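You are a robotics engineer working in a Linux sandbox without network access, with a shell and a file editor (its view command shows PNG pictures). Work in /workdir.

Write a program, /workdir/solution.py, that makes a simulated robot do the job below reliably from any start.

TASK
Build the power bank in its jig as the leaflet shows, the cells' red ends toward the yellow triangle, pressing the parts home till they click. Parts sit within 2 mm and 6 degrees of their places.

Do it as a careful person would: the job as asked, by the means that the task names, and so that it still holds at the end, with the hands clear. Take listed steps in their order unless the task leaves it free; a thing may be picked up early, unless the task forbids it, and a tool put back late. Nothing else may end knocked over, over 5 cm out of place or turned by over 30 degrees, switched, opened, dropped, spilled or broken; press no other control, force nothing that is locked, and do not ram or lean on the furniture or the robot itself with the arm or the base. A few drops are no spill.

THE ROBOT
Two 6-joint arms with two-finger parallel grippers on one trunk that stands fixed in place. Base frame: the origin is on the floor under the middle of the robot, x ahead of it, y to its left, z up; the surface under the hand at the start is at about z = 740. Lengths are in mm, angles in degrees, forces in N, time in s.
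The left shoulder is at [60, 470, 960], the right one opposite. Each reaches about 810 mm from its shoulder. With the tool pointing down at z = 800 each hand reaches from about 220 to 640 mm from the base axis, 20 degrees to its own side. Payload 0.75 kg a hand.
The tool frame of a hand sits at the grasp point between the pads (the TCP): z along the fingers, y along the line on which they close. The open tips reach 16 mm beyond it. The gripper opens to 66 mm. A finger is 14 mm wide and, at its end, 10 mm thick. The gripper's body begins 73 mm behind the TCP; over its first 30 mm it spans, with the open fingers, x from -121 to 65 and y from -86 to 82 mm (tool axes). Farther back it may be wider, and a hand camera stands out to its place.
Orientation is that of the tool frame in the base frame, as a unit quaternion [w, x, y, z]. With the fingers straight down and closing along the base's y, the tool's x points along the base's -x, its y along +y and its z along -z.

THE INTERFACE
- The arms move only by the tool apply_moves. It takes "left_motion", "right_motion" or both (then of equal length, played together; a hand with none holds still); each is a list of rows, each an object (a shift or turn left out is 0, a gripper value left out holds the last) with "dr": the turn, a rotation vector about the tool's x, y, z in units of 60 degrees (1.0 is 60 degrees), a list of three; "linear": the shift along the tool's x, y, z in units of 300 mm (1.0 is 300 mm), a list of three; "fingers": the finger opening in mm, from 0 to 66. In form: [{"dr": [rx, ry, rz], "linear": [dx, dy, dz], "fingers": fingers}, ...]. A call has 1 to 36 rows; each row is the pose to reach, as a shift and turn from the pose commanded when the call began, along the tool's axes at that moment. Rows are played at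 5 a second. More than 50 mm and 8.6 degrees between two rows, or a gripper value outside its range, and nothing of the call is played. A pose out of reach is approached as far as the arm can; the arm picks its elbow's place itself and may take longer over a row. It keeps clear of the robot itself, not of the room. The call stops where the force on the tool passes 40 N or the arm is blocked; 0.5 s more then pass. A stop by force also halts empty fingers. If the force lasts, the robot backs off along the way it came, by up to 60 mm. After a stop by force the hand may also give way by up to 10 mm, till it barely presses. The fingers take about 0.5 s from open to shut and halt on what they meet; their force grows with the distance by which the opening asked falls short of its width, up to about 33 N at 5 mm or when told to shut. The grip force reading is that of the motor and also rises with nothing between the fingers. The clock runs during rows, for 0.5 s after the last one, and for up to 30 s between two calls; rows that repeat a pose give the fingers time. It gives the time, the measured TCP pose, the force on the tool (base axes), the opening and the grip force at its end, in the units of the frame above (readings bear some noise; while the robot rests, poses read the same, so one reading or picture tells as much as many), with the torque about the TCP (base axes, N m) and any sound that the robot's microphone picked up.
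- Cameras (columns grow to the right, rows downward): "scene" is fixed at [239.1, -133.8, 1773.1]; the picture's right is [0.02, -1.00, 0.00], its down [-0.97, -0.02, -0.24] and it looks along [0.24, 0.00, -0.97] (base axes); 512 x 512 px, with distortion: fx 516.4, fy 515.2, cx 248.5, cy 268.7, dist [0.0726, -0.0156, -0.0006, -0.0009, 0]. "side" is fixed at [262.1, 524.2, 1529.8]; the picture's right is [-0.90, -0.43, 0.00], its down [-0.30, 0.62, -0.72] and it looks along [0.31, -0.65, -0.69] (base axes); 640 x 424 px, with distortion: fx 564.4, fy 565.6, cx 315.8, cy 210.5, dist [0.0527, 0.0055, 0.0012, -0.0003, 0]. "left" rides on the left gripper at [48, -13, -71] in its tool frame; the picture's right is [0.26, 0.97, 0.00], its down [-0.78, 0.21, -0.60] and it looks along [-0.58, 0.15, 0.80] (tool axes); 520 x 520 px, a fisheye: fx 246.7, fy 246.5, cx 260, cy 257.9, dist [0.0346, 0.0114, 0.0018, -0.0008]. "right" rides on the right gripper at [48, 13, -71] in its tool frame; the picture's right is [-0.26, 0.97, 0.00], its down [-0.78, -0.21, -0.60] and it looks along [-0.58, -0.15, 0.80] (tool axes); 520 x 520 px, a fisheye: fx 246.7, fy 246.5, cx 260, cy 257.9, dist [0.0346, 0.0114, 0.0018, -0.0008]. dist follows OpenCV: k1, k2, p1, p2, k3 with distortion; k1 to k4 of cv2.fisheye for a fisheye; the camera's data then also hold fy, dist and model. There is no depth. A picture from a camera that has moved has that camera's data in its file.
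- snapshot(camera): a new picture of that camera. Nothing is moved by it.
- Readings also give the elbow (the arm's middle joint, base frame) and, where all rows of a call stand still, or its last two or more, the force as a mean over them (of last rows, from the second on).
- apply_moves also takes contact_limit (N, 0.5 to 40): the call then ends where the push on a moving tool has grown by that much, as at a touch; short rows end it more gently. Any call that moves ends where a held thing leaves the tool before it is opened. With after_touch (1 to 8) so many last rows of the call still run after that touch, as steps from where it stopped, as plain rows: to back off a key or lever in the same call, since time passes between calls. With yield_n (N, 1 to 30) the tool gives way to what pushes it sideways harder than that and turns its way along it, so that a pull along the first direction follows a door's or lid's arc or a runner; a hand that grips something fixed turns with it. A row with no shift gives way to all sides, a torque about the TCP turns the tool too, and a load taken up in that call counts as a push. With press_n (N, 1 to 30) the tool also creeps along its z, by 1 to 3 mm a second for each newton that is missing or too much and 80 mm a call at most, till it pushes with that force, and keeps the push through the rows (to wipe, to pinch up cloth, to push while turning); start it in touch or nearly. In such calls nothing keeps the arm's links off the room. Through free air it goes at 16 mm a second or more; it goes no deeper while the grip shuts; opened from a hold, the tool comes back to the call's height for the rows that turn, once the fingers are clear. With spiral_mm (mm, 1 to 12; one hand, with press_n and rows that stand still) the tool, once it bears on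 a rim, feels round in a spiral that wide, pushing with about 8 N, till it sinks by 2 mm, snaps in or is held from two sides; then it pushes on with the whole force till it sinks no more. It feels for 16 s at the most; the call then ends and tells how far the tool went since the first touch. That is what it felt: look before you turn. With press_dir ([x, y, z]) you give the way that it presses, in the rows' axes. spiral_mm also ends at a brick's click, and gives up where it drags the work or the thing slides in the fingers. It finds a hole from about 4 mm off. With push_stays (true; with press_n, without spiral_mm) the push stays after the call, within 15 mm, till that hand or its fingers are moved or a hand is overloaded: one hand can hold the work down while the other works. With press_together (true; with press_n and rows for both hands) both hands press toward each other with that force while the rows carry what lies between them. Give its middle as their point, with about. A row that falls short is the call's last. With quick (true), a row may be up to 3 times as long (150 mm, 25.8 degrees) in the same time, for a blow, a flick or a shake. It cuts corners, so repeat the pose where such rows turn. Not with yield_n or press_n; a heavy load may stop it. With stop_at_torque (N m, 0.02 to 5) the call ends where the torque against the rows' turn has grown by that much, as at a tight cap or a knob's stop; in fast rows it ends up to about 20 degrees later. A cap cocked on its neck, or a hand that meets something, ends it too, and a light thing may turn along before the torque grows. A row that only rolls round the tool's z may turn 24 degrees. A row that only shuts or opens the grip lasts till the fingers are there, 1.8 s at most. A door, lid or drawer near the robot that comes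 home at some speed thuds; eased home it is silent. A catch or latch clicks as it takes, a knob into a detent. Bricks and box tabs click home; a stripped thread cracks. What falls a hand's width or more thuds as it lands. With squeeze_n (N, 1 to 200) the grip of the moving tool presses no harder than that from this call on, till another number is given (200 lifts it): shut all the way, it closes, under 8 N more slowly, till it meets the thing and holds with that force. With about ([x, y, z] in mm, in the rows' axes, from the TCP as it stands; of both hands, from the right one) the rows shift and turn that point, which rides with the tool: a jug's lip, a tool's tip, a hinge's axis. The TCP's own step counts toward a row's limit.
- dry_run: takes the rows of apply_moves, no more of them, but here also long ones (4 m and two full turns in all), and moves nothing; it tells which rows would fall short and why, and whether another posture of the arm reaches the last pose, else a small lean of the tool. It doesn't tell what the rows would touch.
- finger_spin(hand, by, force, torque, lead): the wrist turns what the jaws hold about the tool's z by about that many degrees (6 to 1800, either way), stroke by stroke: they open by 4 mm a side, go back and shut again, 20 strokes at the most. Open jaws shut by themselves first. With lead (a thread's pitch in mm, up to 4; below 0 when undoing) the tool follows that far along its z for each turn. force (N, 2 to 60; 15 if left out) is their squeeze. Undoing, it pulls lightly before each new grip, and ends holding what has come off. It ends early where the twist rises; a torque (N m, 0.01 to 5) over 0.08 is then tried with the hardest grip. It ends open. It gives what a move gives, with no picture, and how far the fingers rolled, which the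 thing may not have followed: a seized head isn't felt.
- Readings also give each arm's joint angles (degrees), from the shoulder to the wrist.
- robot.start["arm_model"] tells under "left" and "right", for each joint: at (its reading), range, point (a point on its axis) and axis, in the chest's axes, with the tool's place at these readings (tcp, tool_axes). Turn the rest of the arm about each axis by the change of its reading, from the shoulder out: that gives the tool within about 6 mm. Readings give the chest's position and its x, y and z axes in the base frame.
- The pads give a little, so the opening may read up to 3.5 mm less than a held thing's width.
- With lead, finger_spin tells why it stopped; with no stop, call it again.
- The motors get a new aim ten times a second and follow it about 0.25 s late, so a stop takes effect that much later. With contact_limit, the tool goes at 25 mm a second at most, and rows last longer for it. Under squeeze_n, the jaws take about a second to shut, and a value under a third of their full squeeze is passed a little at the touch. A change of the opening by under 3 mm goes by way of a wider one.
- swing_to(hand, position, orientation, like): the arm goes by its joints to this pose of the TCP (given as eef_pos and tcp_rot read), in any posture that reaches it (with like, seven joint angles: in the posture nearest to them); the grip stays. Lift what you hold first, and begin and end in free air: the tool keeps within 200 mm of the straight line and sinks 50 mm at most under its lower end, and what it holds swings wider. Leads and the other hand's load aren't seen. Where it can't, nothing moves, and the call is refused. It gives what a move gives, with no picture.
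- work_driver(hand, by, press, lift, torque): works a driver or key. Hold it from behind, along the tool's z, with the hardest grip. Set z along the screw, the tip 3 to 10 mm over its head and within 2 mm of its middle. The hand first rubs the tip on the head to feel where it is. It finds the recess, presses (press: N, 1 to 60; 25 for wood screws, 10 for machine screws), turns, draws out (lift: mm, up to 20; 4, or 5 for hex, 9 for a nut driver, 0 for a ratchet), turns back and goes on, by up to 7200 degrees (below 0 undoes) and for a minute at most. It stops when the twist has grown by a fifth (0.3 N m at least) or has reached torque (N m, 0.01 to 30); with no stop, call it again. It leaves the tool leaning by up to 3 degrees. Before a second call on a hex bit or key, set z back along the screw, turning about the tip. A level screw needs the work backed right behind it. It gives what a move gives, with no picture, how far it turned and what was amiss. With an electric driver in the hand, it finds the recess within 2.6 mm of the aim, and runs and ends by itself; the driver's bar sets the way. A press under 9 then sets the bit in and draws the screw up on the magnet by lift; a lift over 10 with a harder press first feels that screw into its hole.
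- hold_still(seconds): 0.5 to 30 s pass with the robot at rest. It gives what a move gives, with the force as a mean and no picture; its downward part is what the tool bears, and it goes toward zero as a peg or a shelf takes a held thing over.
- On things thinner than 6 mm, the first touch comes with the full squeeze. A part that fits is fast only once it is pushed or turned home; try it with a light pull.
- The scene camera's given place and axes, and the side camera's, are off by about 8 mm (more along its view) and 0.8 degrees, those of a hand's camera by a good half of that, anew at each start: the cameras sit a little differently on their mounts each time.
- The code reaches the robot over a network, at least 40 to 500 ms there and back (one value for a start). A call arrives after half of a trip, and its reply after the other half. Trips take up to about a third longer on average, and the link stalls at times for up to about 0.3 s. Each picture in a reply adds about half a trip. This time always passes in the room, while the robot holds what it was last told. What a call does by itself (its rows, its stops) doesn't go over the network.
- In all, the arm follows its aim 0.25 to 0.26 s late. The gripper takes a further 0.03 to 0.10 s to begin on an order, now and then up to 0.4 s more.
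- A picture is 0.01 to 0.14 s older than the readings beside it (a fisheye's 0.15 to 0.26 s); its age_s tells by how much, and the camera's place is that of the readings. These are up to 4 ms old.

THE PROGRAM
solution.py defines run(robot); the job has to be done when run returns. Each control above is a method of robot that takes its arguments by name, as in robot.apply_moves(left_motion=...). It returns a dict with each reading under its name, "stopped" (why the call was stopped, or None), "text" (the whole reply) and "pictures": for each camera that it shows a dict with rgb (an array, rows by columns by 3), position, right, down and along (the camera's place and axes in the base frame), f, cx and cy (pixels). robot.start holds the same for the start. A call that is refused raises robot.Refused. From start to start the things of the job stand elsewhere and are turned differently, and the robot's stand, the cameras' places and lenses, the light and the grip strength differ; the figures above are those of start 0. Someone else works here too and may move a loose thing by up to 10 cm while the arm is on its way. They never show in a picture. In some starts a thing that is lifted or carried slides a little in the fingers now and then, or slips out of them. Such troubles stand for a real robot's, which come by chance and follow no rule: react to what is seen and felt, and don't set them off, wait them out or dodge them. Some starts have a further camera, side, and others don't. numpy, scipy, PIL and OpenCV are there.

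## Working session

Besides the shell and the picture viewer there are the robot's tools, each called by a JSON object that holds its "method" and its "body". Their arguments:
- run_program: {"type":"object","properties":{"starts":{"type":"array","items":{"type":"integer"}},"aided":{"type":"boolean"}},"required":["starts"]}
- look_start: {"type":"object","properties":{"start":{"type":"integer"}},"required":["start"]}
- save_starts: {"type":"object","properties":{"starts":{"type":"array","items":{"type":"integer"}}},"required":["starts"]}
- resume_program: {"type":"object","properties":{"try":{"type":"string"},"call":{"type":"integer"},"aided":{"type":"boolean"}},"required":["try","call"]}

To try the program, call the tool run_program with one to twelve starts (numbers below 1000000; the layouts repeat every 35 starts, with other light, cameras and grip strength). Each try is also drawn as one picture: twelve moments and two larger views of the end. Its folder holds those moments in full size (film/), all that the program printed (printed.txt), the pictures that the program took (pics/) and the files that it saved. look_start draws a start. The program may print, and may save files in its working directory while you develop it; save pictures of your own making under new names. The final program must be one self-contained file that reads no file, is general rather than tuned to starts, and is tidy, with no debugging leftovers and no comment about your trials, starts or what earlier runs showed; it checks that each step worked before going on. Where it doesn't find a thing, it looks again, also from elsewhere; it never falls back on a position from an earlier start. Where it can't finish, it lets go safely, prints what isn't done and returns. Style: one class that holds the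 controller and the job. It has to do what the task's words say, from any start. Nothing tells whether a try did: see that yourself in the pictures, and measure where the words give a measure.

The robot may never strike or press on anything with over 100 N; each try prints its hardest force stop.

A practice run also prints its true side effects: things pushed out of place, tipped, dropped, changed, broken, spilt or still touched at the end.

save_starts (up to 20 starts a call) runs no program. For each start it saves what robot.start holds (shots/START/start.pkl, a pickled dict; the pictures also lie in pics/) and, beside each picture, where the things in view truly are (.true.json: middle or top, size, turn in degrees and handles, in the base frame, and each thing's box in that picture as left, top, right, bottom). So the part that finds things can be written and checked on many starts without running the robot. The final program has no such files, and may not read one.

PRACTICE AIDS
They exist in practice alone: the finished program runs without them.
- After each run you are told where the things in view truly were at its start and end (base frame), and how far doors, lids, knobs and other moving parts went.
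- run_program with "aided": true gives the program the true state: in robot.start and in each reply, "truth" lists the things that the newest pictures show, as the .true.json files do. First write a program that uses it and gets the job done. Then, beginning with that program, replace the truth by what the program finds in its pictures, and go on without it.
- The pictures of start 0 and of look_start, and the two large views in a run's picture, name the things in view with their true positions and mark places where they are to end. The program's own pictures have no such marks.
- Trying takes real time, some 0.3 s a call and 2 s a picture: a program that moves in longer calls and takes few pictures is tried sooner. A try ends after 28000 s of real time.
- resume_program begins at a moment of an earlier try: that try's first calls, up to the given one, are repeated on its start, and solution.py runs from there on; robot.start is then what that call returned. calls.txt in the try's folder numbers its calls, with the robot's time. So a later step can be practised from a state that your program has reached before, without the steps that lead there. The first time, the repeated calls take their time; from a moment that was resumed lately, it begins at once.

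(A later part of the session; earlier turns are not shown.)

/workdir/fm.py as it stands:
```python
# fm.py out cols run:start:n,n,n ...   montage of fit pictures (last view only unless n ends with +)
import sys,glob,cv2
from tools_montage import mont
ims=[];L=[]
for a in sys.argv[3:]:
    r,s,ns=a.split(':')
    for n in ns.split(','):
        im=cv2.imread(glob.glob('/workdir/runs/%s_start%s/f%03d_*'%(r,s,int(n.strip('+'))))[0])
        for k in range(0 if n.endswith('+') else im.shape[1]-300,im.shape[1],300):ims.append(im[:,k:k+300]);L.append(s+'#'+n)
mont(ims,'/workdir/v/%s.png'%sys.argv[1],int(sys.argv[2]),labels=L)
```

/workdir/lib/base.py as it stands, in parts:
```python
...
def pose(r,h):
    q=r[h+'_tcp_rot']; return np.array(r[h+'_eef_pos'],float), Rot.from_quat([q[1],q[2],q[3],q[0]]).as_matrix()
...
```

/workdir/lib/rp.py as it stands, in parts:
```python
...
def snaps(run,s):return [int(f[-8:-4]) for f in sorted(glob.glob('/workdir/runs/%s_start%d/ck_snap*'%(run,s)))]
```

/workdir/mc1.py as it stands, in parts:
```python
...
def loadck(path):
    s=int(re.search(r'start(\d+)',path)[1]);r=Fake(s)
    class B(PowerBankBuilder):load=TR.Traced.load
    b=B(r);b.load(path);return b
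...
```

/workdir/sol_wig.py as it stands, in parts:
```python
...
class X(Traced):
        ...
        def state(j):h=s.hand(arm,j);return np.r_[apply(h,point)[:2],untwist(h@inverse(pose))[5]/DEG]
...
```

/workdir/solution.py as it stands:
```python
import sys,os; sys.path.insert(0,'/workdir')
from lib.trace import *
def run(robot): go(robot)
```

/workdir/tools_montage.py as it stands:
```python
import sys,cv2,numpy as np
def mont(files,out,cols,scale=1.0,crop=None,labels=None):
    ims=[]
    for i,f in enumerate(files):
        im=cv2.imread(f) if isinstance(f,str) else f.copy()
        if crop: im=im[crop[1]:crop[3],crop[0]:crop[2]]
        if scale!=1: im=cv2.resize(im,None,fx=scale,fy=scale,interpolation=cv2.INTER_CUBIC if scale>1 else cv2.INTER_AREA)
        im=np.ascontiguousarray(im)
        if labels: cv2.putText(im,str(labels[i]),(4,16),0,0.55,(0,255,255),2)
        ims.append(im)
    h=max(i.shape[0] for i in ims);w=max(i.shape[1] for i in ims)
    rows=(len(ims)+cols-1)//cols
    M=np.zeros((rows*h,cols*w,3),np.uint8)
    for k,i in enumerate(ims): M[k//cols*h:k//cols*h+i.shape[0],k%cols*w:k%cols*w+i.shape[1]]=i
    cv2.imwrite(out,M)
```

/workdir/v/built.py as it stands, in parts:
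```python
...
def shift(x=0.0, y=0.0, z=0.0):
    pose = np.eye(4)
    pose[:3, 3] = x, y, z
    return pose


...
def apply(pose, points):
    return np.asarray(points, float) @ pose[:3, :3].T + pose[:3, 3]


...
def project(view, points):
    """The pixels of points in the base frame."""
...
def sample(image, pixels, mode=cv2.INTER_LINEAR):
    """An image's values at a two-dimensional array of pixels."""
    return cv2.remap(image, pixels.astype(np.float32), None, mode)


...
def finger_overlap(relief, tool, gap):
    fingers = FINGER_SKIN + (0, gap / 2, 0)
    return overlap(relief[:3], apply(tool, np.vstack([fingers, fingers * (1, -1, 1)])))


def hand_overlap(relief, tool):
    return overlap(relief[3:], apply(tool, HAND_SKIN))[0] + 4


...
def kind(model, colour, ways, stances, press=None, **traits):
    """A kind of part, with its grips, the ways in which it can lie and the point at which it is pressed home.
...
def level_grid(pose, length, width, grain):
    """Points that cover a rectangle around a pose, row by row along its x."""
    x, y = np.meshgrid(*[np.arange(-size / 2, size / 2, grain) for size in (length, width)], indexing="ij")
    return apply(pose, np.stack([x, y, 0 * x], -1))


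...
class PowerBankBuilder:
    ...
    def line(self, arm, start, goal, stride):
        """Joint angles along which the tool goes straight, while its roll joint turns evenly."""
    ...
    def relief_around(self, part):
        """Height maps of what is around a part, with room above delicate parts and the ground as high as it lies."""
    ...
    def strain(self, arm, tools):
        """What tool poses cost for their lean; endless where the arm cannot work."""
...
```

View /workdir/v/b.png

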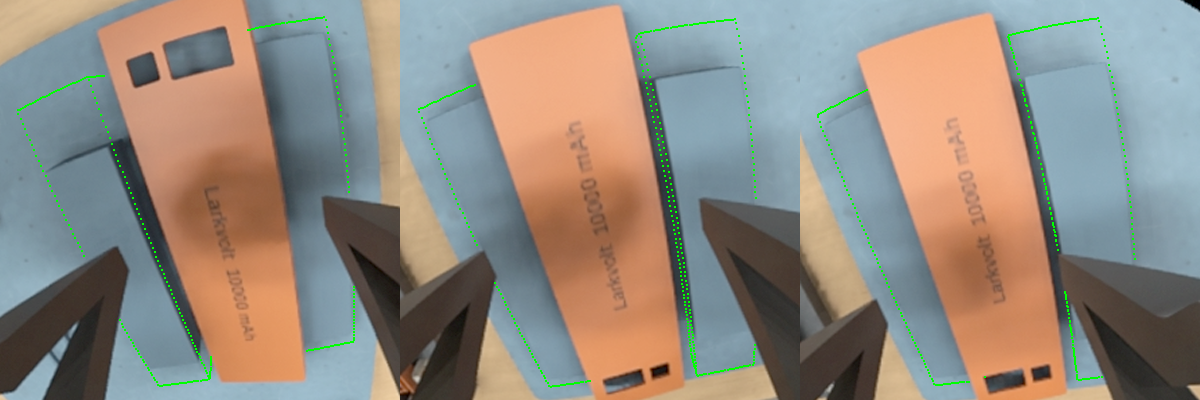

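```bash
cd /workdir; grep -n 'def plan_view' -A22 src/g_search.py | head -40; grep -n 'def level_grid' -A8 src/*.py; grep -n 'def project' -A16 src/d_vision.py; grep -n 'def view_of' -A16 src/d_vision.py; ./lg 040 37 | grep -n 'STEP 1[01]'
```

```text
69:def plan_view(view, scenery, grid):
70-    """A picture laid on a level grid, in the models' light, beside what the known things would show there."""
71-    def showing(*models):
72-        return np.isin(owners, [index for index, thing in enumerate(scenery) if any(thing.model is m for m in models)])
73-
74-    expected, owners = rendered(scenery, view.pose[:3, 3], grid)
75-    pixels = project(view, grid)
76-    seen = sample(view.rgb, pixels).astype(np.float32)
77-    visible = (sample(unhidden(view), pixels, cv2.INTER_NEAREST) > 0) & (owners >= 0)
78-    ratio, tray = seen / np.maximum(expected, 1), visible & showing(TRAY)
79-    wood = visible & showing(DESK) & (seen[..., 0] > 1.2 * seen[..., 2]) & (seen[..., 0] > seen[..., 1])
80-    gain = np.median(ratio[wood if wood.sum() > 500 else visible], 0) if visible.any() else np.ones(3, np.float32)
81-    if tray.sum() > 500:
82-        expected[tray] *= np.median(ratio[tray], 0) / gain
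83-    barred = showing(*[thing.model for thing in scenery if thing.barred])
84-    return Record(seen=seen / gain, expected=expected, visible=visible & ~barred, ground=showing(DESK, TRAY), grid=grid,
85-                  origin=view.pose[:3, 3], novelty=sample(view.novelty, pixels))
86-
87-
88-def evidence(plan, colour):
89-    """How far each point of a plan view has changed toward a colour, from 0 to 1."""
90-    change, toward = (plan.seen - plan.expected) @ OPPONENT.T, (np.float32(colour) - plan.expected) @ OPPONENT.T
91-    size = np.maximum(np.linalg.norm(toward, axis=-1), 30)
src/g_search.py:3:def level_grid(pose, length, width, grain):
src/g_search.py-4-    """Points that cover a rectangle around a pose, row by row along its x."""
src/g_search.py-5-    x, y = np.meshgrid(*[np.arange(-size / 2, size / 2, grain) for size in (length, width)], indexing="ij")
src/g_search.py-6-    return apply(pose, np.stack([x, y, 0 * x], -1))
src/g_search.py-7-
src/g_search.py-8-
src/g_search.py-9-def rendered(bodies, origin, grid):
src/g_search.py-10-    """The colours that bodies show from an origin toward a grid of points, and which body shows them."""
src/g_search.py-11-    _, colours, owners, _ = cast(bodies, origin, unit(grid - origin).reshape(-1, 3))
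25:def project(view, points):
26-    """The pixels of points in the base frame."""
27-    local = (points - view.pose[:3, 3]) @ view.pose[:3, :3]
28-    k = view.dist
29-    if view.fisheye:
30-        radius = np.hypot(local[..., 0], local[..., 1]) + 1e-9
31-        angle = np.arctan2(radius, local[..., 2])
32-        square = np.minimum(angle * angle, 2.5)
33-        bent = angle * (1 + square * (k[0] + square * (k[1] + square * (k[2] + square * k[3]))))
34-        flat = local[..., :2] * (bent / radius)[..., None]
35-    else:
36-        depth = np.maximum(local[..., 2], 1.0)
37-        x, y = local[..., 0] / depth, local[..., 1] / depth
38-        square = np.minimum(x * x + y * y, 1.5)
39-        scale = 1 + square * (k[0] + square * (k[1] + square * k[4]))
40-        flat = np.stack([x * scale + 2 * k[2] * x * y + k[3] * (square + 2 * x * x),
41-                         y * scale + k[2] * (square + 2 * y * y) + 2 * k[3] * x * y], -1)
14:def view_of(picture):
15-    """A picture with its lens and the pose of its camera."""
16-    rgb = np.ascontiguousarray(picture["rgb"][..., :3])
17-    return Record(rgb=rgb, tones=rgb.astype(np.float32) @ OPPONENT.T, pose=camera_pose(picture),
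18-                  fisheye=picture.get("model") == "fisheye",
19-                  dist=np.r_[picture.get("dist", []), np.zeros(5)][:5],
20-                  focal=np.array([picture["f"], picture.get("fy", picture["f"])], float),
21-                  centre=np.array([picture["cx"], picture["cy"]], float),
22-                  usable=np.ones(rgb.shape[:2], np.uint8), novelty=np.ones(rgb.shape[:2], np.float32), fingers=[])
23-
24-
25-def project(view, points):
26-    """The pixels of points in the base frame."""
27-    local = (points - view.pose[:3, 3]) @ view.pose[:3, :3]
28-    k = view.dist
29-    if view.fisheye:
30-        radius = np.hypot(local[..., 0], local[..., 1]) + 1e-9
237: 537 1594 STEP 10 upper shell cpu 220 mem 264
253: 566 1665 STEP 11 window cpu 226 mem 264
```

```bash
cd /workdir; cat > t41.py <<'EOF'
from lib.rp import *
from tools_montage import mont
ims=[];L=[]
def pv(run,s,n,h):
    n=min(snaps(run,s),key=lambda k:abs(k-n))
    b,arm,v=ck(run,s,n)
    g=level_grid(b.tray.pose@shift(-52,68,h),180,140,0.5)
    im=sample(v.rgb,project(v,g)).astype(np.uint8).copy()
    im=cv2.cvtColor(im,cv2.COLOR_RGB2GRAY);im=cv2.createCLAHE(4,(2,2)).apply(im);im=cv2.cvtColor(im,cv2.COLOR_GRAY2BGR)
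    for k in range(-80,81,20):cv2.line(im,(0,int((k+90)*2)),(8,int((k+90)*2)),(0,0,255));cv2.putText(im,str(k),(10,int((k+90)*2)+4),0,0.35,(0,0,255))
    for k in (-55,-25,25,55):cv2.line(im,(int((k+70)*2),0),(int((k+70)*2),360),(0,255,0))
    ims.append(im);L.append('%d@%g'%(n,h))
for h in (13,21.8):
    for n in (539,542,544):pv('040',48,n,h)
    pv('040',48,533,h)
mont(ims,'v/b.png',4,labels=L)
EOF
./py t41.py
```

```text
(no output)
```

View /workdir/v/b.png

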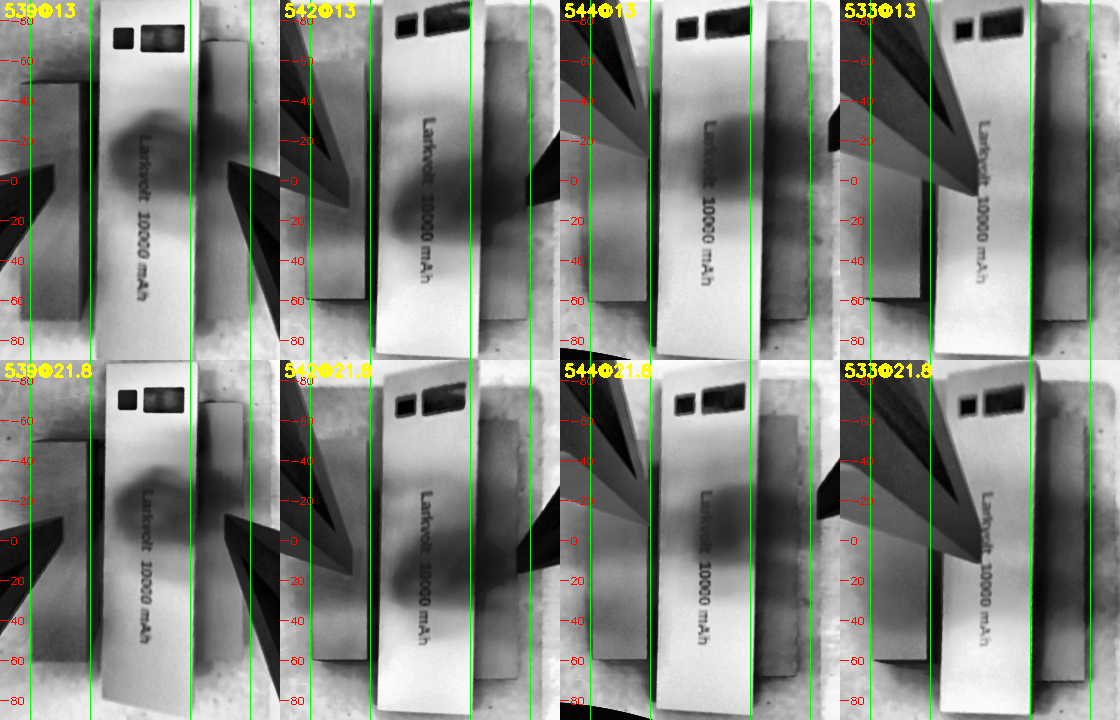

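```bash
cd /workdir; grep -n 'STEP 7' runs/040_start54/log.txt; awk '/STEP 7/{f=1} f' runs/040_start54/log.txt | grep -v ' asm ' | sed -E 's/ up1.00//g; s/ +/ /g; s/\[ /[/g; s/ \]/]/g' | cut -c1-170 | head -70
```

```text
208: 448  1338 STEP 7 button cpu 197 mem 267
 448 1338 STEP 7 button cpu 197 mem 267
 448 1338 plan button left w9 g0.0 take 7.1 lean 32 gap 25 leave 7.1 lean 32 rise 0.0 (array([300., -40., 752.]), 0, 'up1.0') 1.9s
 452 1352 refit button 0.90 44 [-0.73 -0.35 -0.08 -0.01 -0.01 0.13] (600.4 69.4 747.4 h9.9) #83
 454 1354 refit button 0.83 91 [0.09 0.33 -0.08 -0. -0.01 0.] (600.5 69.7 747.4 h9.9) #84
 457 1364 ground -0.50 calls 3
 457 1364 refit button 0.84 91 [0.53 -0.12 -0.01 -0. -0.01 -0.] (601.0 69.6 747.0 h9.9) #85
 462 1382 settle 5 [1.03 0.02 1.3]
 465 1387 held (0.68) 0.68 40 gap 7.8 [-0.55 0.07 -0.1 -0. -0.38 0.02] (597.3 72.6 759.2 h-20.4) #86
 469 1400 held (0.74) 0.53 37 gap 7.8 [-1.79 -0.01 3.04 -0.41 2.62 1.2] SLID (301.4 -40.8 766.2 h-90.6) #87
 469 1400 plan button left w9 g0.0 take - leave 8.2 lean 34 rise 0.0 (array([300., -40., 752.]), 0, 'up1.0') 3.5s
 471 1407 held (0.67) 0.65 34 gap 7.8 [-0.11 0.02 -0.1 -0.02 -0.08 0.02] (299.3 -41.6 764.5 h-90.1) #88
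 473 1413 release (300.0 -40.2 751.2 h-90.2) seat (297.4 89.4 776.2 h0.2) gap 7.8 [-0.3 0. 5.3]
 477 1418 refit button 0.72 47 [-0.67 3.17 -0.18 -0.01 -0. 0.03] (299.3 -37.1 752.3 h0.0) #89
 477 1418 plan button left w9 g0.0 take 0.0 lean 0 gap 25 leave 0.5 lean 0 rise 1.4 SEAT 0.4s
 479 1424 refit button 0.87 39 [-0.1 0.03 -0.01 -0.01 0. -0.02] (299.2 -37.0 752.5 h0.0) #90
 481 1427 refit button 0.82 80 [0.2 -0.04 -0.05 -0.02 0. 0.01] (299.4 -37.1 752.4 h0.0) #91
 484 1436 ground 0.00 calls 3
 488 1450 settle 4 [0.14 -1.02 0.37]
 491 1454 held (0.42) 0.28 31 gap 8.2 [1.02 -0.2 1.47 0.94 -3. 0.] (299.2 -35.4 768.5 h-119.9) #92
 494 1464 held (0.66) 0.62 25 gap 8.2 [0.13 0.04 0.02 0.02 -0.02 0.01] SLID (297.7 90.5 792.6 h60.1) #93
 494 1464 plan button left w9 g0.0 take - leave 0.2 lean 3 rise 0.0 SEAT 0.2s
 496 1467 held (0.61) 0.59 24 gap 8.2 [-0.04 -0.01 -0. 0.04 0.12 0.] (297.9 90.1 794.6 h60.0) #94
 498 1470 held (0.53) 0.53 24 gap 8.2 [-0.02 0.04 -0.03 -0. -0.18 0.01] (299.1 88.5 788.2 h60.4) #95
 501 1482 settle 3 [-0.35 -0.38 -0.43]
 502 1485 release (297.4 87.4 778.8 h60.4) seat (297.8 88.6 776.7 h0.3) gap 8.1 [-0.8 2.9 7.4]
 506 1491 refit button 0.26 34 [0.32 -0.85 -0.7 0.05 -0.01 -0.] (297.6 89.3 778.6 h0.3) #96
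 506 1491 RECOVER the button is not where it was
 513 1508 locate button at [298. 89.] 0.33 m5 (295.0 86.6 780.7 h0.5) #97 2.9s
 516 1520 overview scene
 523 1544 locate button at [298. 52.] 0.86 m44 (298.4 50.0 743.8 h-105.9 up0.00) #98 2.9s
 523 1544 plan button None 18.6s
 523 1544 turning 8.30194342694315 16.53828051488208
 527 1579 refit button 0.73 40 [0.16 -0.27 -0.03 0. -0. -0.24] (298.6 49.8 744.5 h-109.3 up0.00) #99
 529 1582 refit button 0.72 85 [0.12 0.02 -0.07 -0.01 0. 0.6] (298.8 49.8 744.5 h-103.4 up0.00) #100
 529 1582 ground 0.00 calls 0
 533 1597 settle 4 [0.02 0.19 0.65]
 542 1619 locate button at [299. 50.] 0.83 m39 (297.2 52.4 743.4 h-94.8 up0.00) #101 3.1s
 542 1619 plan button None 19.3s
 542 1619 RECOVER the button lies where the hands cannot take it
 547 1653 overview scene
 547 1653 plan button None 19.9s
 547 1653 RECOVER the button lies where the hands cannot take it
 547 1653 plan button None 17.8s
 547 1653 RECOVER the button lies where the hands cannot take it
 548 1653 overview scene
 548 1653 plan button None 16.7s
 548 1653 RECOVER the button lies where the hands cannot take it
 548 1653 plan button None 15.7s
 548 1653 RECOVER the button lies where the hands cannot take it
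 549 1653 overview scene
 549 1653 plan button None 17.0s
 549 1653 RECOVER the button lies where the hands cannot take it
 549 1653 plan button None 16.4s
 549 1653 RECOVER the button lies where the hands cannot take it
 550 1653 overview scene
 550 1653 plan button None 16.1s
 550 1653 RECOVER the button lies where the hands cannot take it
 550 1653 plan button None 15.8s
 550 1653 RECOVER the button lies where the hands cannot take it
 551 1653 overview scene
 551 1653 plan button None 16.2s
 551 1653 RECOVER the button lies where the hands cannot take it
 551 1653 plan button None 17.0s
 551 1653 RECOVER the button lies where the hands cannot take it
 552 1653 overview scene
 552 1653 plan button None 16.3s
 552 1653 RECOVER the button lies where the hands cannot take it
 552 1653 plan button None 16.4s
 552 1653 RECOVER the button lies where the hands cannot take it
 553 1653 overview scene
```

```bash
cd /workdir; ./py fm.py b 5 040:54:86,87,88,89,91,92,93,94,95,96,97+,98+,101+
```

```text
(no output)
```

View /workdir/v/b.png

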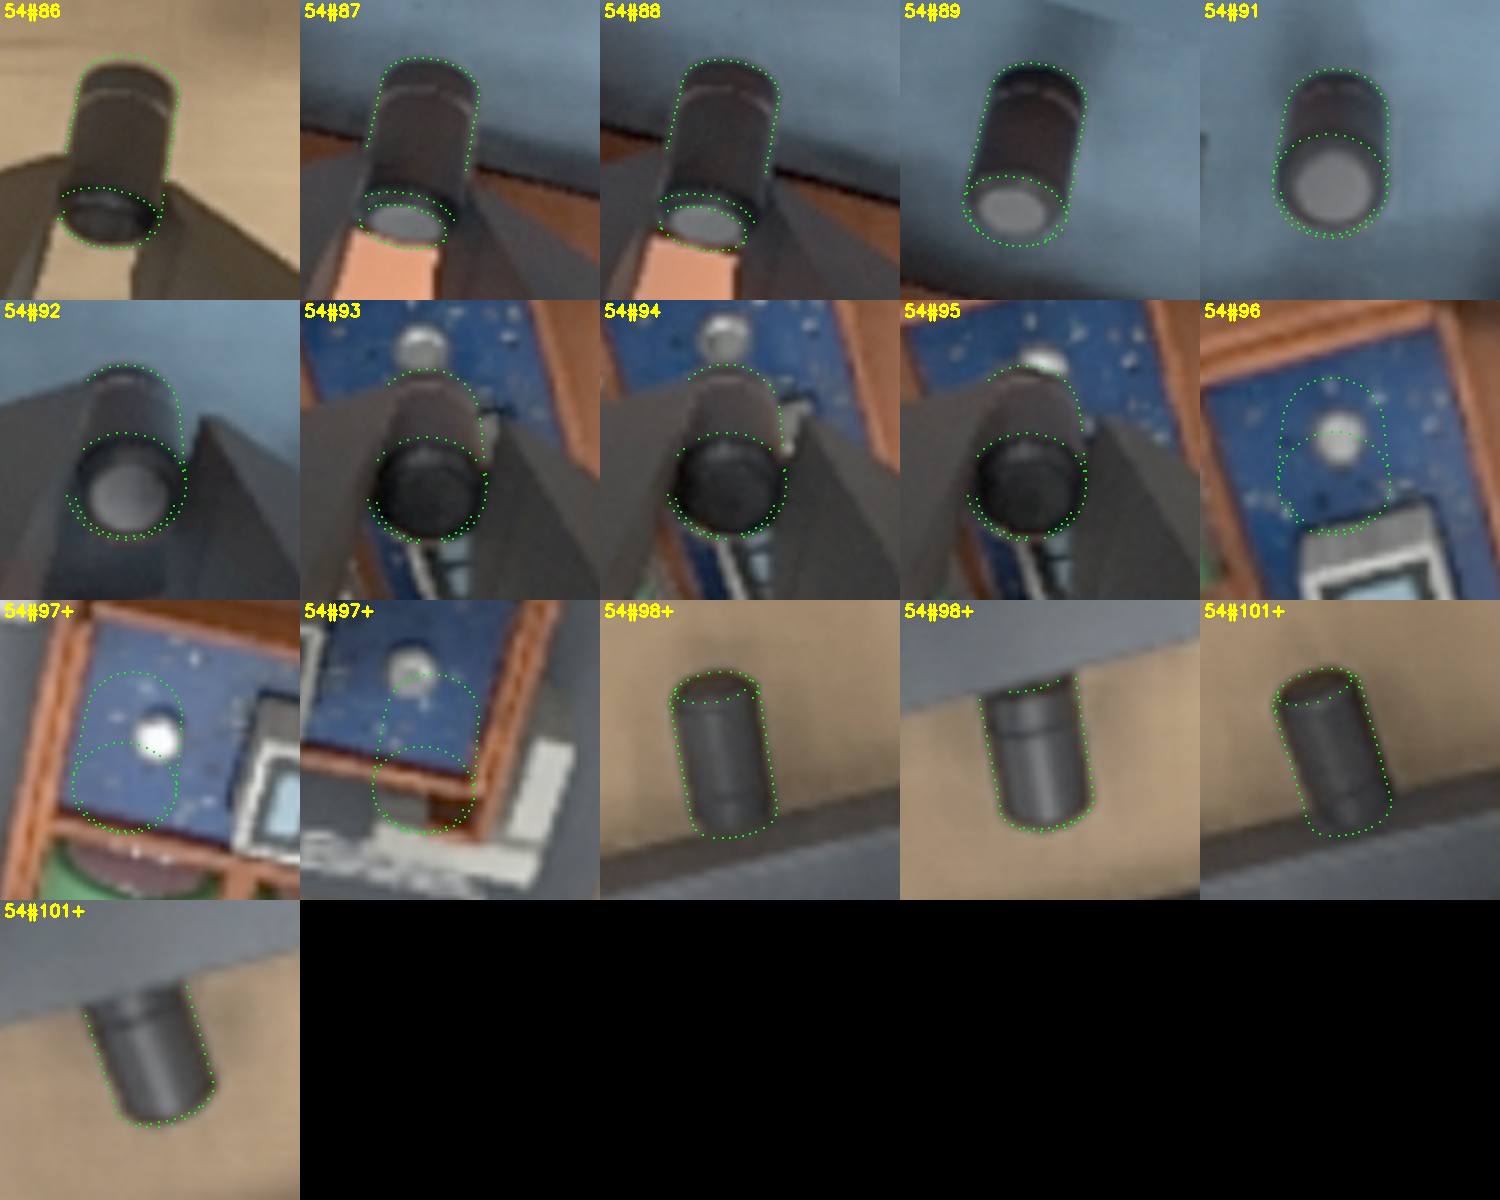

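```bash
cd /workdir; awk '/STEP 7/{f=1} f' runs/040_start36/log.txt | grep -v ' asm ' | sed -E 's/ up1.00//g; s/ +/ /g; s/\[ /[/g; s/ \]/]/g' | cut -c1-170 | head -22; grep obstacles runs/040_start36/log.txt | tail -1; ls runs/040_start36 | grep ck_over | tr '\n' ' '; echo;  awk '/STEP 2/{f=1} f' runs/040_start60/log.txt | grep -v ' asm ' | sed -E 's/ up1.00//g; s/ +/ /g; s/\[ /[/g; s/ \]/]/g' | cut -c1-170 | head -36
```

```text
 509 1398 STEP 7 button cpu 213 mem 268
 509 1398 plan button None 1.6s
 509 1398 RECOVER the button lies where the hands cannot take it
 511 1402 plan button None 1.8s
 511 1402 RECOVER the button lies where the hands cannot take it
 516 1412 overview scene
 516 1412 plan button None 1.6s
 516 1412 RECOVER the button lies where the hands cannot take it
 516 1412 plan button None 1.6s
 516 1412 RECOVER the button lies where the hands cannot take it
 517 1412 overview scene
 517 1412 plan button None 1.6s
 517 1412 RECOVER the button lies where the hands cannot take it
 517 1412 plan button None 1.6s
 517 1412 RECOVER the button lies where the hands cannot take it
 518 1412 overview scene
 518 1412 plan button None 1.8s
 518 1412 RECOVER the button lies where the hands cannot take it
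 518 1412 plan button None 1.9s
 518 1412 RECOVER the button lies where the hands cannot take it
 519 1412 overview scene
 519 1412 plan button None 1.8s
  43   120 obstacles (418.0 55.7 740.0 h0.8 up1.00) (429.4 -160.9 740.0 h0.5 up1.00) [ 289. -651.]-[ 601. -385.] [ 301. -639.]-[ 589. -397.] [ 691. -195.]-[872. 224.] [ 641. -619.]-[ 818. -515.]
ck_over0006.pkl ck_over0043.pkl ck_over0044.pkl ck_over0120.pkl ck_over0516.pkl ck_over0517.pkl ck_over0518.pkl ck_over0519.pkl ck_over0520.pkl ck_over0521.pkl ck_over0522.pkl ck_over0523.pkl ck_over0524.pkl ck_over0525.pkl ck_over0526.pkl ck_over0527.pkl ck_over0528.pkl ck_over0529.pkl ck_over0530.pkl ck_over0531.pkl ck_over0532.pkl ck_over0533.pkl ck_over0534.pkl 
 214 687 STEP 2 cell cpu 143 mem 267
 214 687 plan cell right w18 g0.0 take 0.0 lean 0 gap 34 leave 0.0 lean 0 rise 0.0 (array([322., -74., 754.]), 60, 'up1.0') 0.7s
 219 706 refit cell 0.92 124 [-0.62 -0.11 0.06 0.01 0.03 -0.03] (570.9 -200.4 748.9 h-17.3) #37
 221 709 refit cell 0.87 269 [0.05 0.15 0.14 0.01 0.02 -0.09] (570.9 -200.3 749.0 h-17.4) #38
 224 717 ground -0.42 calls 3
 224 717 refit cell 0.89 269 [0.12 -0.11 0.16 -0.02 -0.06 -0.] (571.0 -200.4 748.6 h-17.4) #39
 225 721 settle 1 [-0.07 -0.62 0.01]
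 228 726 held (0.78) 0.78 161 gap 17.4 [0.07 0.14 -0.35 0. 0.17 0.2] (569.4 -200.1 766.0 h-17.9) #40
 231 735 held (0.69) 0.69 147 gap 17.4 [0.14 0.09 -0.12 0. 0.13 -0.04] (322.8 -73.6 767.7 h60.0) #41
 233 740 release (322.5 -73.3 754.3 h59.9) seat (409.8 211.2 770.4 h0.2) gap 17.4 [3.6 5.6 9.5]
 237 746 refit cell 0.75 134 [-0.1 0.12 0.53 0.04 -0.02 -0.03] (322.4 -73.2 754.4 h60.0) #42
 237 746 plan cell left w18 g0.0 take 0.4 lean 8 gap 34 leave 2.1 lean 0 rise 5.2 SEAT 0.2s
 243 764 refit cell 0.76 120 [-0.33 -0.02 0.1 -0.02 0.01 0.07] (322.0 -73.1 753.9 h60.0) #43
 245 767 refit cell 0.70 260 [0.27 0.02 0.17 -0.02 0.01 -0.04] (322.3 -73.0 754.0 h60.0) #44
 248 776 ground 1.90 calls 3
 248 776 refit cell 0.65 262 [-0.42 -0.72 -0.09 -0.09 0.05 0.07] (321.8 -73.7 755.6 h60.1) #45
 250 784 settle 2 [-0.22 -0.05 0.95]
 253 788 held (0.68) 0.64 129 gap 17.1 [0.4 -0.46 0.6 0.01 1.31 0.27] (321.3 -72.8 769.1 h59.8 up0.99) #46
 256 798 held (0.65) 0.63 123 gap 17.1 [-0.21 -0.13 0.11 0.01 -0.49 0.03] (408.8 211.9 792.4 h0.4) #47
 258 802 held (0.72) 0.60 131 gap 17.1 [1.71 -0.39 -3.18 0.22 3.94 -0.41] (409.1 210.7 791.3 h0.7) #48
 261 814 settle 3 [0.61 -0.21 -0.26]
 262 817 release (411.3 210.8 779.5 h0.1) seat (409.9 212.1 770.4 h0.2) gap 17.1 [1.2 -1.4 7.9]
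 266 824 refit cell 0.82 135 [0.64 -1.18 3.68 -0.02 -1.06 -0.5] (410.8 210.8 781.3 h-0.2) #49
 268 833 settle 1 [0.15 -0.73 0.02]
 [271] stopped in row 8 (left hand): the force on the tool passed its limit at 40 N (the readings are from after the stop); the commanded pose is now the measured one 
 271 843 RECOVER the left arm was stopped: stopped in row 8 (left hand): the force on the tool passed its limit at 40 N (the readings are from after the stop); the comman
 278 859 locate cell at [411. 211.] 0.55 m61 (398.0 212.3 771.4 h179.5) #50 2.6s
 278 859 plan cell None 5.3s
 278 859 roll_free False
 278 859 RECOVER the cell lies where the hands cannot take it
 283 879 overview scene
 289 899 locate cell at [586. -77.] 0.91 m183 (586.3 -76.7 748.8 h-103.5) #51 1.9s
 295 918 locate cell at [243. -200.] 0.85 m156 (243.1 -200.7 748.9 h-159.9) #52 1.8s
 300 935 locate port panel at [361. -165.] 0.80 m138 (361.6 -165.4 745.4 h-90.3 up-0.10) #53 6.5s
 308 969 locate charge board at [479. 95.] 0.51 m104 (479.0 94.8 755.3 h0.3) #54 3.3s
 316 1000 locate torch panel at [237. -118.] 0.74 m110 (237.4 -117.9 754.2 h-12.2) #55 6.4s
```

```bash
cd /workdir; cat > t42.py <<'EOF'
from mc1 import *
b=loadck('runs/040_start36/ck_over0517.pkl');p=b.parts[7];print(p.pose[:3].round(2))
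relief=b.relief_around(p)
for arm in b.arms:
    print(arm.name,arm.shoulder,np.hypot(*(p.pose[:2,3]-arm.shoulder[:2])),b.state[arm.slots][:9].round(1))
    for g in p.kind.grips:
        T=p.pose@p.kind.twins@g.pose;s=b.strain(arm,T)
        for t,c in zip(T,s):
            if np.isfinite(c):print('  g',g.cost,g.touch,'lean %.0f'%(np.arccos(-t[2,2])/DEG),'hand %.1f'%hand_overlap(relief,t),finger_overlap(relief,t,25).round(1),t[:3,0].round(2))
EOF
./py t42.py; ./py fm.py b 4 040:60:47,48,49,50+; grep -n 'STEP 7' -B400 runs/040_start36/log.txt | grep button | cut -c1-150
```

```text
[[ -0.36  -0.93   0.   615.04]
 [  0.93  -0.36  -0.    14.52]
 [  0.     0.     1.   747.5 ]]
left [ 60. 470. 960.] 718.0030437186774 [ 1.4 -0.7  1.1 -1.1  0.2  1.1 -0.2  1.   0.4]
  g 0 [ 4.3  0.  13.8] lean 47 hand 11.0 [-7.6 -7.6 -7.6] [-0.53  0.43 -0.73]
  g 0 [ 4.3  0.  13.8] lean 47 hand 11.0 [-7.6 -7.6 -7.6] [-0.53  0.43 -0.73]
  g 4 [-4.3  0.  13.8] lean 45 hand 14.7 [-0.5 -0.5 -0.5] [-0.55  0.44 -0.71]
  g 4 [-4.3  0.  13.8] lean 45 hand 14.7 [-0.5 -0.5 -0.5] [-0.55  0.44 -0.71]
  g 1 [-4.5  0.  14. ] lean 43 hand 15.1 [3.2 3.2 3.2] [-0.57  0.46 -0.68]
right [  60. -470.  960.] 736.768615196328 [-0.6 -0.2 -0.1  4.4 -2.7  0.4 -0.4  0.9  0.5]
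19- 117   381   locate button at [564.  -6.] 0.20 m-8 (531.4 -38.4 759.8 h-49.8 up-0.00)  #12 2.7s
21- 128   418   locate button at [614.  14.] 0.91 m48 (615.0 14.8 746.3 h111.2 up1.00)  #13 3.1s
241: 509  1398 STEP 7 button cpu 213 mem 268
```

View /workdir/v/b.png

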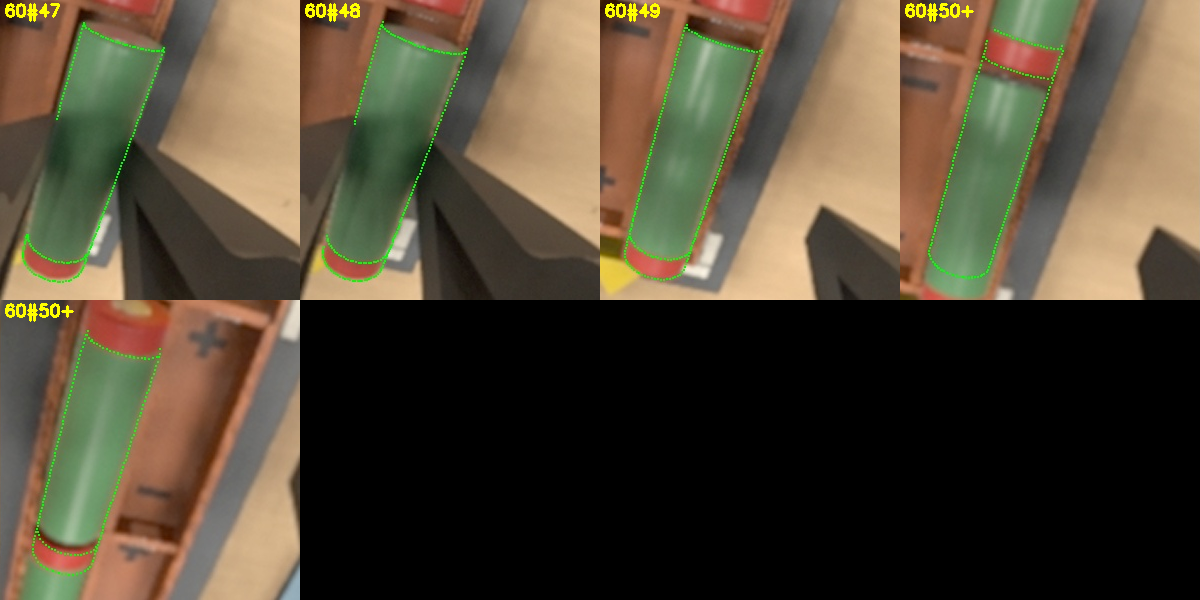

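```bash
cd /workdir; grep -n 'REACH =' -r src_old*/ | cut -c1-100; grep -ln dry_run runs/*/solution.py | head; sed -n 60,130p src/d_vision.py; awk '/STEP 11/{f=1} f' runs/040_start41/log.txt | grep -v ' asm ' | sed -E 's/ up1.00//g; s/ +/ /g; s/\[ /[/g; s/ \]/]/g' | cut -c1-170 | head -30
```

```text
src_old1/e_arms.py:5:REACH = 591.0
src_old2/e_arms.py:5:REACH = 591.0
src_old3/e_arms.py:5:REACH = 591.0
src_old4/e_arms.py:5:REACH = 591.0
src_old5/e_arms.py:5:REACH = 591.0
src_old6/e_arms.py:5:REACH = 591.0
runs/004_start21/solution.py
runs/024_start1/solution.py
runs/024_start3/solution.py
    """The depth, shaded colour and index of the body that each ray meets first, and how squarely it does.

    So many of the first bodies are seen even where they have sunk a little into the others.
    """
    depth = np.full(len(rays), np.inf)
    colour = np.zeros((len(rays), 3))
    owner, square = np.full(len(rays), -1), np.ones(len(rays))
    for index, thing in enumerate(bodies):
        model, rot = thing.model, thing.pose[:3, :3]
        start, along = (origin - thing.pose[:3, 3]) @ rot, rays @ rot + 1e-9
        first, second = (model.low - start) / along, (model.high - start) / along
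        enter, leave = np.minimum(first, second).max(1), np.maximum(first, second).min(1)
        near = np.flatnonzero((enter <= leave + 1e-3) & (leave > 0) & (enter < depth))
        height = (model.planes[:, :3] @ start + model.planes[:, 3]).astype(np.float32)[:, None]
        for begin in range(0, len(near), 2000):
            chosen = near[begin:begin + 2000]
            slope = model.planes[:, :3] @ along[chosen].T.astype(np.float32)
            slope[slope == 0] = 1e-9
            reach = -height / slope
            entries = np.where(slope < 0, reach, np.float32(-1))
            enter = np.maximum.reduceat(entries, model.starts)
            leave = np.minimum.reduceat(np.where(slope > 0, reach, np.float32(1e9)), model.starts)
            enter = np.where((enter < leave) & (enter > 0), enter, np.inf)
            solid, enter = enter.argmin(0), enter.min(0) + 1.5 * (index >= favoured > 0)
            hit = enter < depth[chosen]
            face = (entries[:, hit] * (model.owners[:, None] == solid[hit])).argmax(0)
            light = 0.62 + 0.38 * np.clip(model.planes[face, :3] @ rot[2], -0.3, 1)
            chosen = chosen[hit]
            depth[chosen], owner[chosen], square[chosen] = enter[hit], index, -slope[face, hit]
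            colour[chosen] = model.colours[face] * light[:, None]
    return depth, colour, owner, square


def outline(view, group, others, spacing=3.0):
    """Points on the visible edges of a group of bodies, with the contrast expected there.

    A face seen at a glancing angle mirrors what lies behind it, and its marks cannot be made out.
    """
    origin = view.pose[:3, 3]
    points, tangents = [], []
    for thing in group:
        edges = thing.model.edges @ thing.pose[:3, :3].T
        first, last = edges[:, 0] + thing.pose[:3, 3], edges[:, 1] + thing.pose[:3, 3]
        facing = np.einsum("ijk,ik->ij", edges[:, 2:4], origin - first) > 0
        crease = np.einsum("ij,ij->i", edges[:, 2], edges[:, 3]) < 0.85
        legible = ~edges[:, 4].any(1) | (np.abs(np.einsum("ij,ij->i", edges[:, 4], unit(origin - first))) > 0.33)
        drawn = ((facing[:, 0] != facing[:, 1]) | (crease & facing[:, 0])) & legible
        first, last = first[drawn], last[drawn]
        length = np.linalg.norm(project(view, last) - project(view, first), axis=1)
        count = np.where(length > 0.8, np.clip(np.round(length / spacing), 1, 70), 0).astype(int)
        edge = np.repeat(np.arange(len(count)), count)
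        part = (np.arange(len(edge)) - np.repeat(np.cumsum(count) - count, count) + 0.5) / count[edge]
        points.append(first[edge] + part[:, None] * (last - first)[edge])
        tangents.append(unit(last - first)[edge])
    points, tangents = np.vstack(points), np.vstack(tangents)
    if len(points):
        seen = in_sight(view, project(view, points))
        points, tangents = points[seen], tangents[seen]
    bodies = group + others + view.fingers
    distance = np.linalg.norm(points - origin, axis=1)
    rays = (points - origin) / distance[:, None]
    aside = unit(np.cross(rays, tangents)) / view.focal[0]
    seen = cast(bodies, origin, rays, len(group))[0] > distance - 0.15
    points, tangents, rays, aside = points[seen], tangents[seen], rays[seen], aside[seen]
    rays = np.vstack([rays + 0.8 * aside, rays - 0.8 * aside])
    _, colour, owner, square = cast(bodies, origin, rays, len(group))
    glancing = (square < 0.5) & (owner < len(group))
    gloss = (1 - square[glancing, None]) ** 4
    mirrored = cast(others, origin, rays[glancing])[1]
    colour[glancing] = np.sqrt((1 - gloss) * colour[glancing] ** 2 + gloss * mirrored ** 2)
    colour, owner = colour.reshape(2, -1, 3), owner.reshape(2, -1)
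 685 1688 STEP 11 window cpu 233 mem 263
 685 1688 plan window right w17 g0.0 take 0.4 lean 8 gap 33 leave 0.4 lean 8 rise 0.0 (array([312., -26., 746.]), 0, 'up1.0') 0.6s
 690 1701 refit window 0.98 84 [0.38 0.22 -0.01 0.01 -0. -0.01] (478.5 -46.8 754.5 h1.1) #138
 692 1704 refit window 0.95 175 [-0.01 -0.05 -0.13 0.02 -0. -0.23] (478.5 -46.8 754.4 h0.9) #139
 695 1712 ground -1.20 calls 3
 695 1712 refit window 0.94 174 [0.17 0.5 -0. 0.03 -0. 0.01] (478.7 -46.3 753.3 h0.9) #140
 697 1719 settle 2 [0.26 0. 0.51]
 699 1725 RECOVER the fingers missed the window
 707 1741 locate window at [479. -46.] 0.81 m80 (475.4 -45.5 754.3 h6.7) #141 3.1s
 707 1741 plan window right w17 g0.0 take 0.6 lean 8 gap 33 leave 0.5 lean 8 rise 0.0 (array([320., -42., 746.]), 60, 'up1.0') 0.6s
 711 1757 refit window 0.90 82 [0.04 -0.2 -0.04 0. 0. -0.46] (475.4 -45.7 754.5 h6.2) #142
 713 1760 refit window 0.77 175 [-0.07 0.11 -0.01 -0.02 -0.01 0.25] (475.4 -45.6 754.5 h6.5) #143
 717 1769 ground -0.60 calls 4
 717 1769 refit window 0.77 175 [-0.08 -0.16 0. -0.01 -0.01 0.05] (475.3 -45.8 753.9 h6.5) #144
 718 1773 settle 1 [0.13 -0.08 0.43]
 721 1777 held (0.80) 0.65 52 gap 16.2 [0.28 -0.08 -0.24 -0.1 -9.96 0.59] SLID (472.8 -47.5 769.9 h6.1 up0.98) #145
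 721 1777 plan window right w17 g0.0 take - leave 2.3 lean 18 rise 0.0 (array([338., 58., 746.]), 0, 'up1.0') 0.5s
 724 1784 held (0.72) 0.72 49 gap 16.2 [0.05 0.03 0.09 0.03 0.21 -0.21] (337.4 56.9 759.9 h0.2) #146
 727 1790 release (338.7 58.3 747.4 h0.1) seat (290.4 212.1 782.8 h0.9) gap 16.2 [-4.2 -8.5 9.]
 731 1795 refit window 1.00 89 [-0.17 0.83 -0.03 -0. 0. 0.25] (338.6 59.2 746.5 h0.2) #147
 731 1795 plan window left w17 g0.0 take 0.0 lean 0 gap 33 leave 0.0 lean 0 rise 0.0 SEAT 0.2s
 737 1814 refit window 0.97 84 [0.47 -0.07 0.02 -0.02 -0. 0.] (339.1 59.1 746.5 h0.3) #148
 739 1816 refit window 0.91 180 [-0.09 -0.09 0.07 -0.03 0. 0.13] (339.0 59.0 746.6 h0.4) #149
 742 1822 ground -0.62 calls 3
 742 1822 refit window 0.89 180 [0.07 -0.24 0.02 -0.03 -0. 0.04] (339.0 58.8 745.9 h0.4) #150
 743 1825 settle 1 [-0.38 -0.44 -0.23]
 746 1829 held (0.64) 0.48 65 gap 16.3 [-1.27 0.36 -1.28 0.04 -13.14 1.47] SLID (339.2 58.5 766.2 h-1.1 up0.97) #151
 746 1829 plan window left w17 g0.0 take - leave 3.4 lean 13 rise 2.5 SEAT 0.2s
 748 1835 held (0.70) 0.70 77 gap 16.3 [-0.08 -0.03 0.08 0.02 -0.12 -0.11] (289.6 212.5 799.3 h1.2) #152
 750 1837 held (0.67) 0.67 78 gap 16.3 [-0.01 -0.07 0.14 0.01 -0.08 -0.05] (290.2 213.0 790.4 h0.7) #153
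```

```bash
cd /workdir; tail -9 runs/040_start41/log.txt | sed -E 's/ up1.00//g; s/ +/ /g' | cut -c1-170; ./py fm.py b 4 040:41:145,146,151,152,153,154; ls runs/040_start41/film; grep -h -A3 'STEP 11' runs/040_start*/log.txt >/dev/null; for s in 37 40 41 42 46 53 61 66; do grep -h 'held.*' runs/040_start$s/log.txt | tail -3 | cut -c1-110 | head -1; done
```

```text
 759 1857 settle 1 [ 0.28 -0.33 -0.02]
 761 1860 push left 3.3333333333333335 [-0.55 0.2 -0.66] [ 4. -3.5 8.3]
 762 1862 push left 6.666666666666667 [-1.07 0.74 -1.03] [ 0.1 -0.8 11.7]
 [763] snap
 763 1864 push left 10.0 [-0.24 -0.06 -1.18] [ 3.3 -3.7 15.9]
 764 1866 pressed window -1.2 clicked 
 764 1866 DONE window clicks 11
 764 1866 RECOVER None
 768 1874 END cpu 247
00_0s.png
01_54s.png
02_118s.png
03_164s.png
04_283s.png
05_446s.png
06_683s.png
07_896s.png
08_1108s.png
09_1298s.png
10_1599s.png
11_1875s.png
 580  1699   held (0.77) 0.77 60 gap 16.2 [-0.43  0.03 -0.09  0.09 -0.68 -0.04]  (480.8 -207.6 775.1 h-0.7 up1
 732  1896   held (0.79) 0.79 63 gap 16.0 [-1.22 -0.   -0.31 -0.03 -0.88  0.04]  (327.9 -44.8 766.4 h59.3 up1.
 746  1829   held (0.64) 0.48 65 gap 16.3 [ -1.27   0.36  -1.28   0.04 -13.14   1.47] SLID (339.2 58.5 766.2 h
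 671  1748   held (0.45) 0.39 67 gap 16.1 [-0.4   0.02 -0.09  0.   -0.09  0.03]  (297.2 -43.4 761.3 h0.5 up1.0
 715  1761   held (0.76) 0.65 69 gap 16.3 [-0.62  0.13 -0.14  0.03  0.32 -0.32]  (330.1 -33.6 767.0 h89.6 up1.
 598  1560   held (0.79) 0.79 66 gap 16.4 [-0.56 -0.09 -0.22 -0.11 -0.82 -0.04]  (521.7 -211.8 772.2 h-0.4 up1
 703  1856   held (0.73) 0.61 55 gap 16.2 [-0.25  0.18  1.74  0.06 -8.59  0.67] SLID (295.7 208.7 788.5 h-0.5 
 699  1907   held (0.58) 0.53 51 gap 16.0 [ 0.28 -0.03  0.19  0.02 -0.25  0.01]  (295.6 -46.4 765.4 h0.2 up1.0
```

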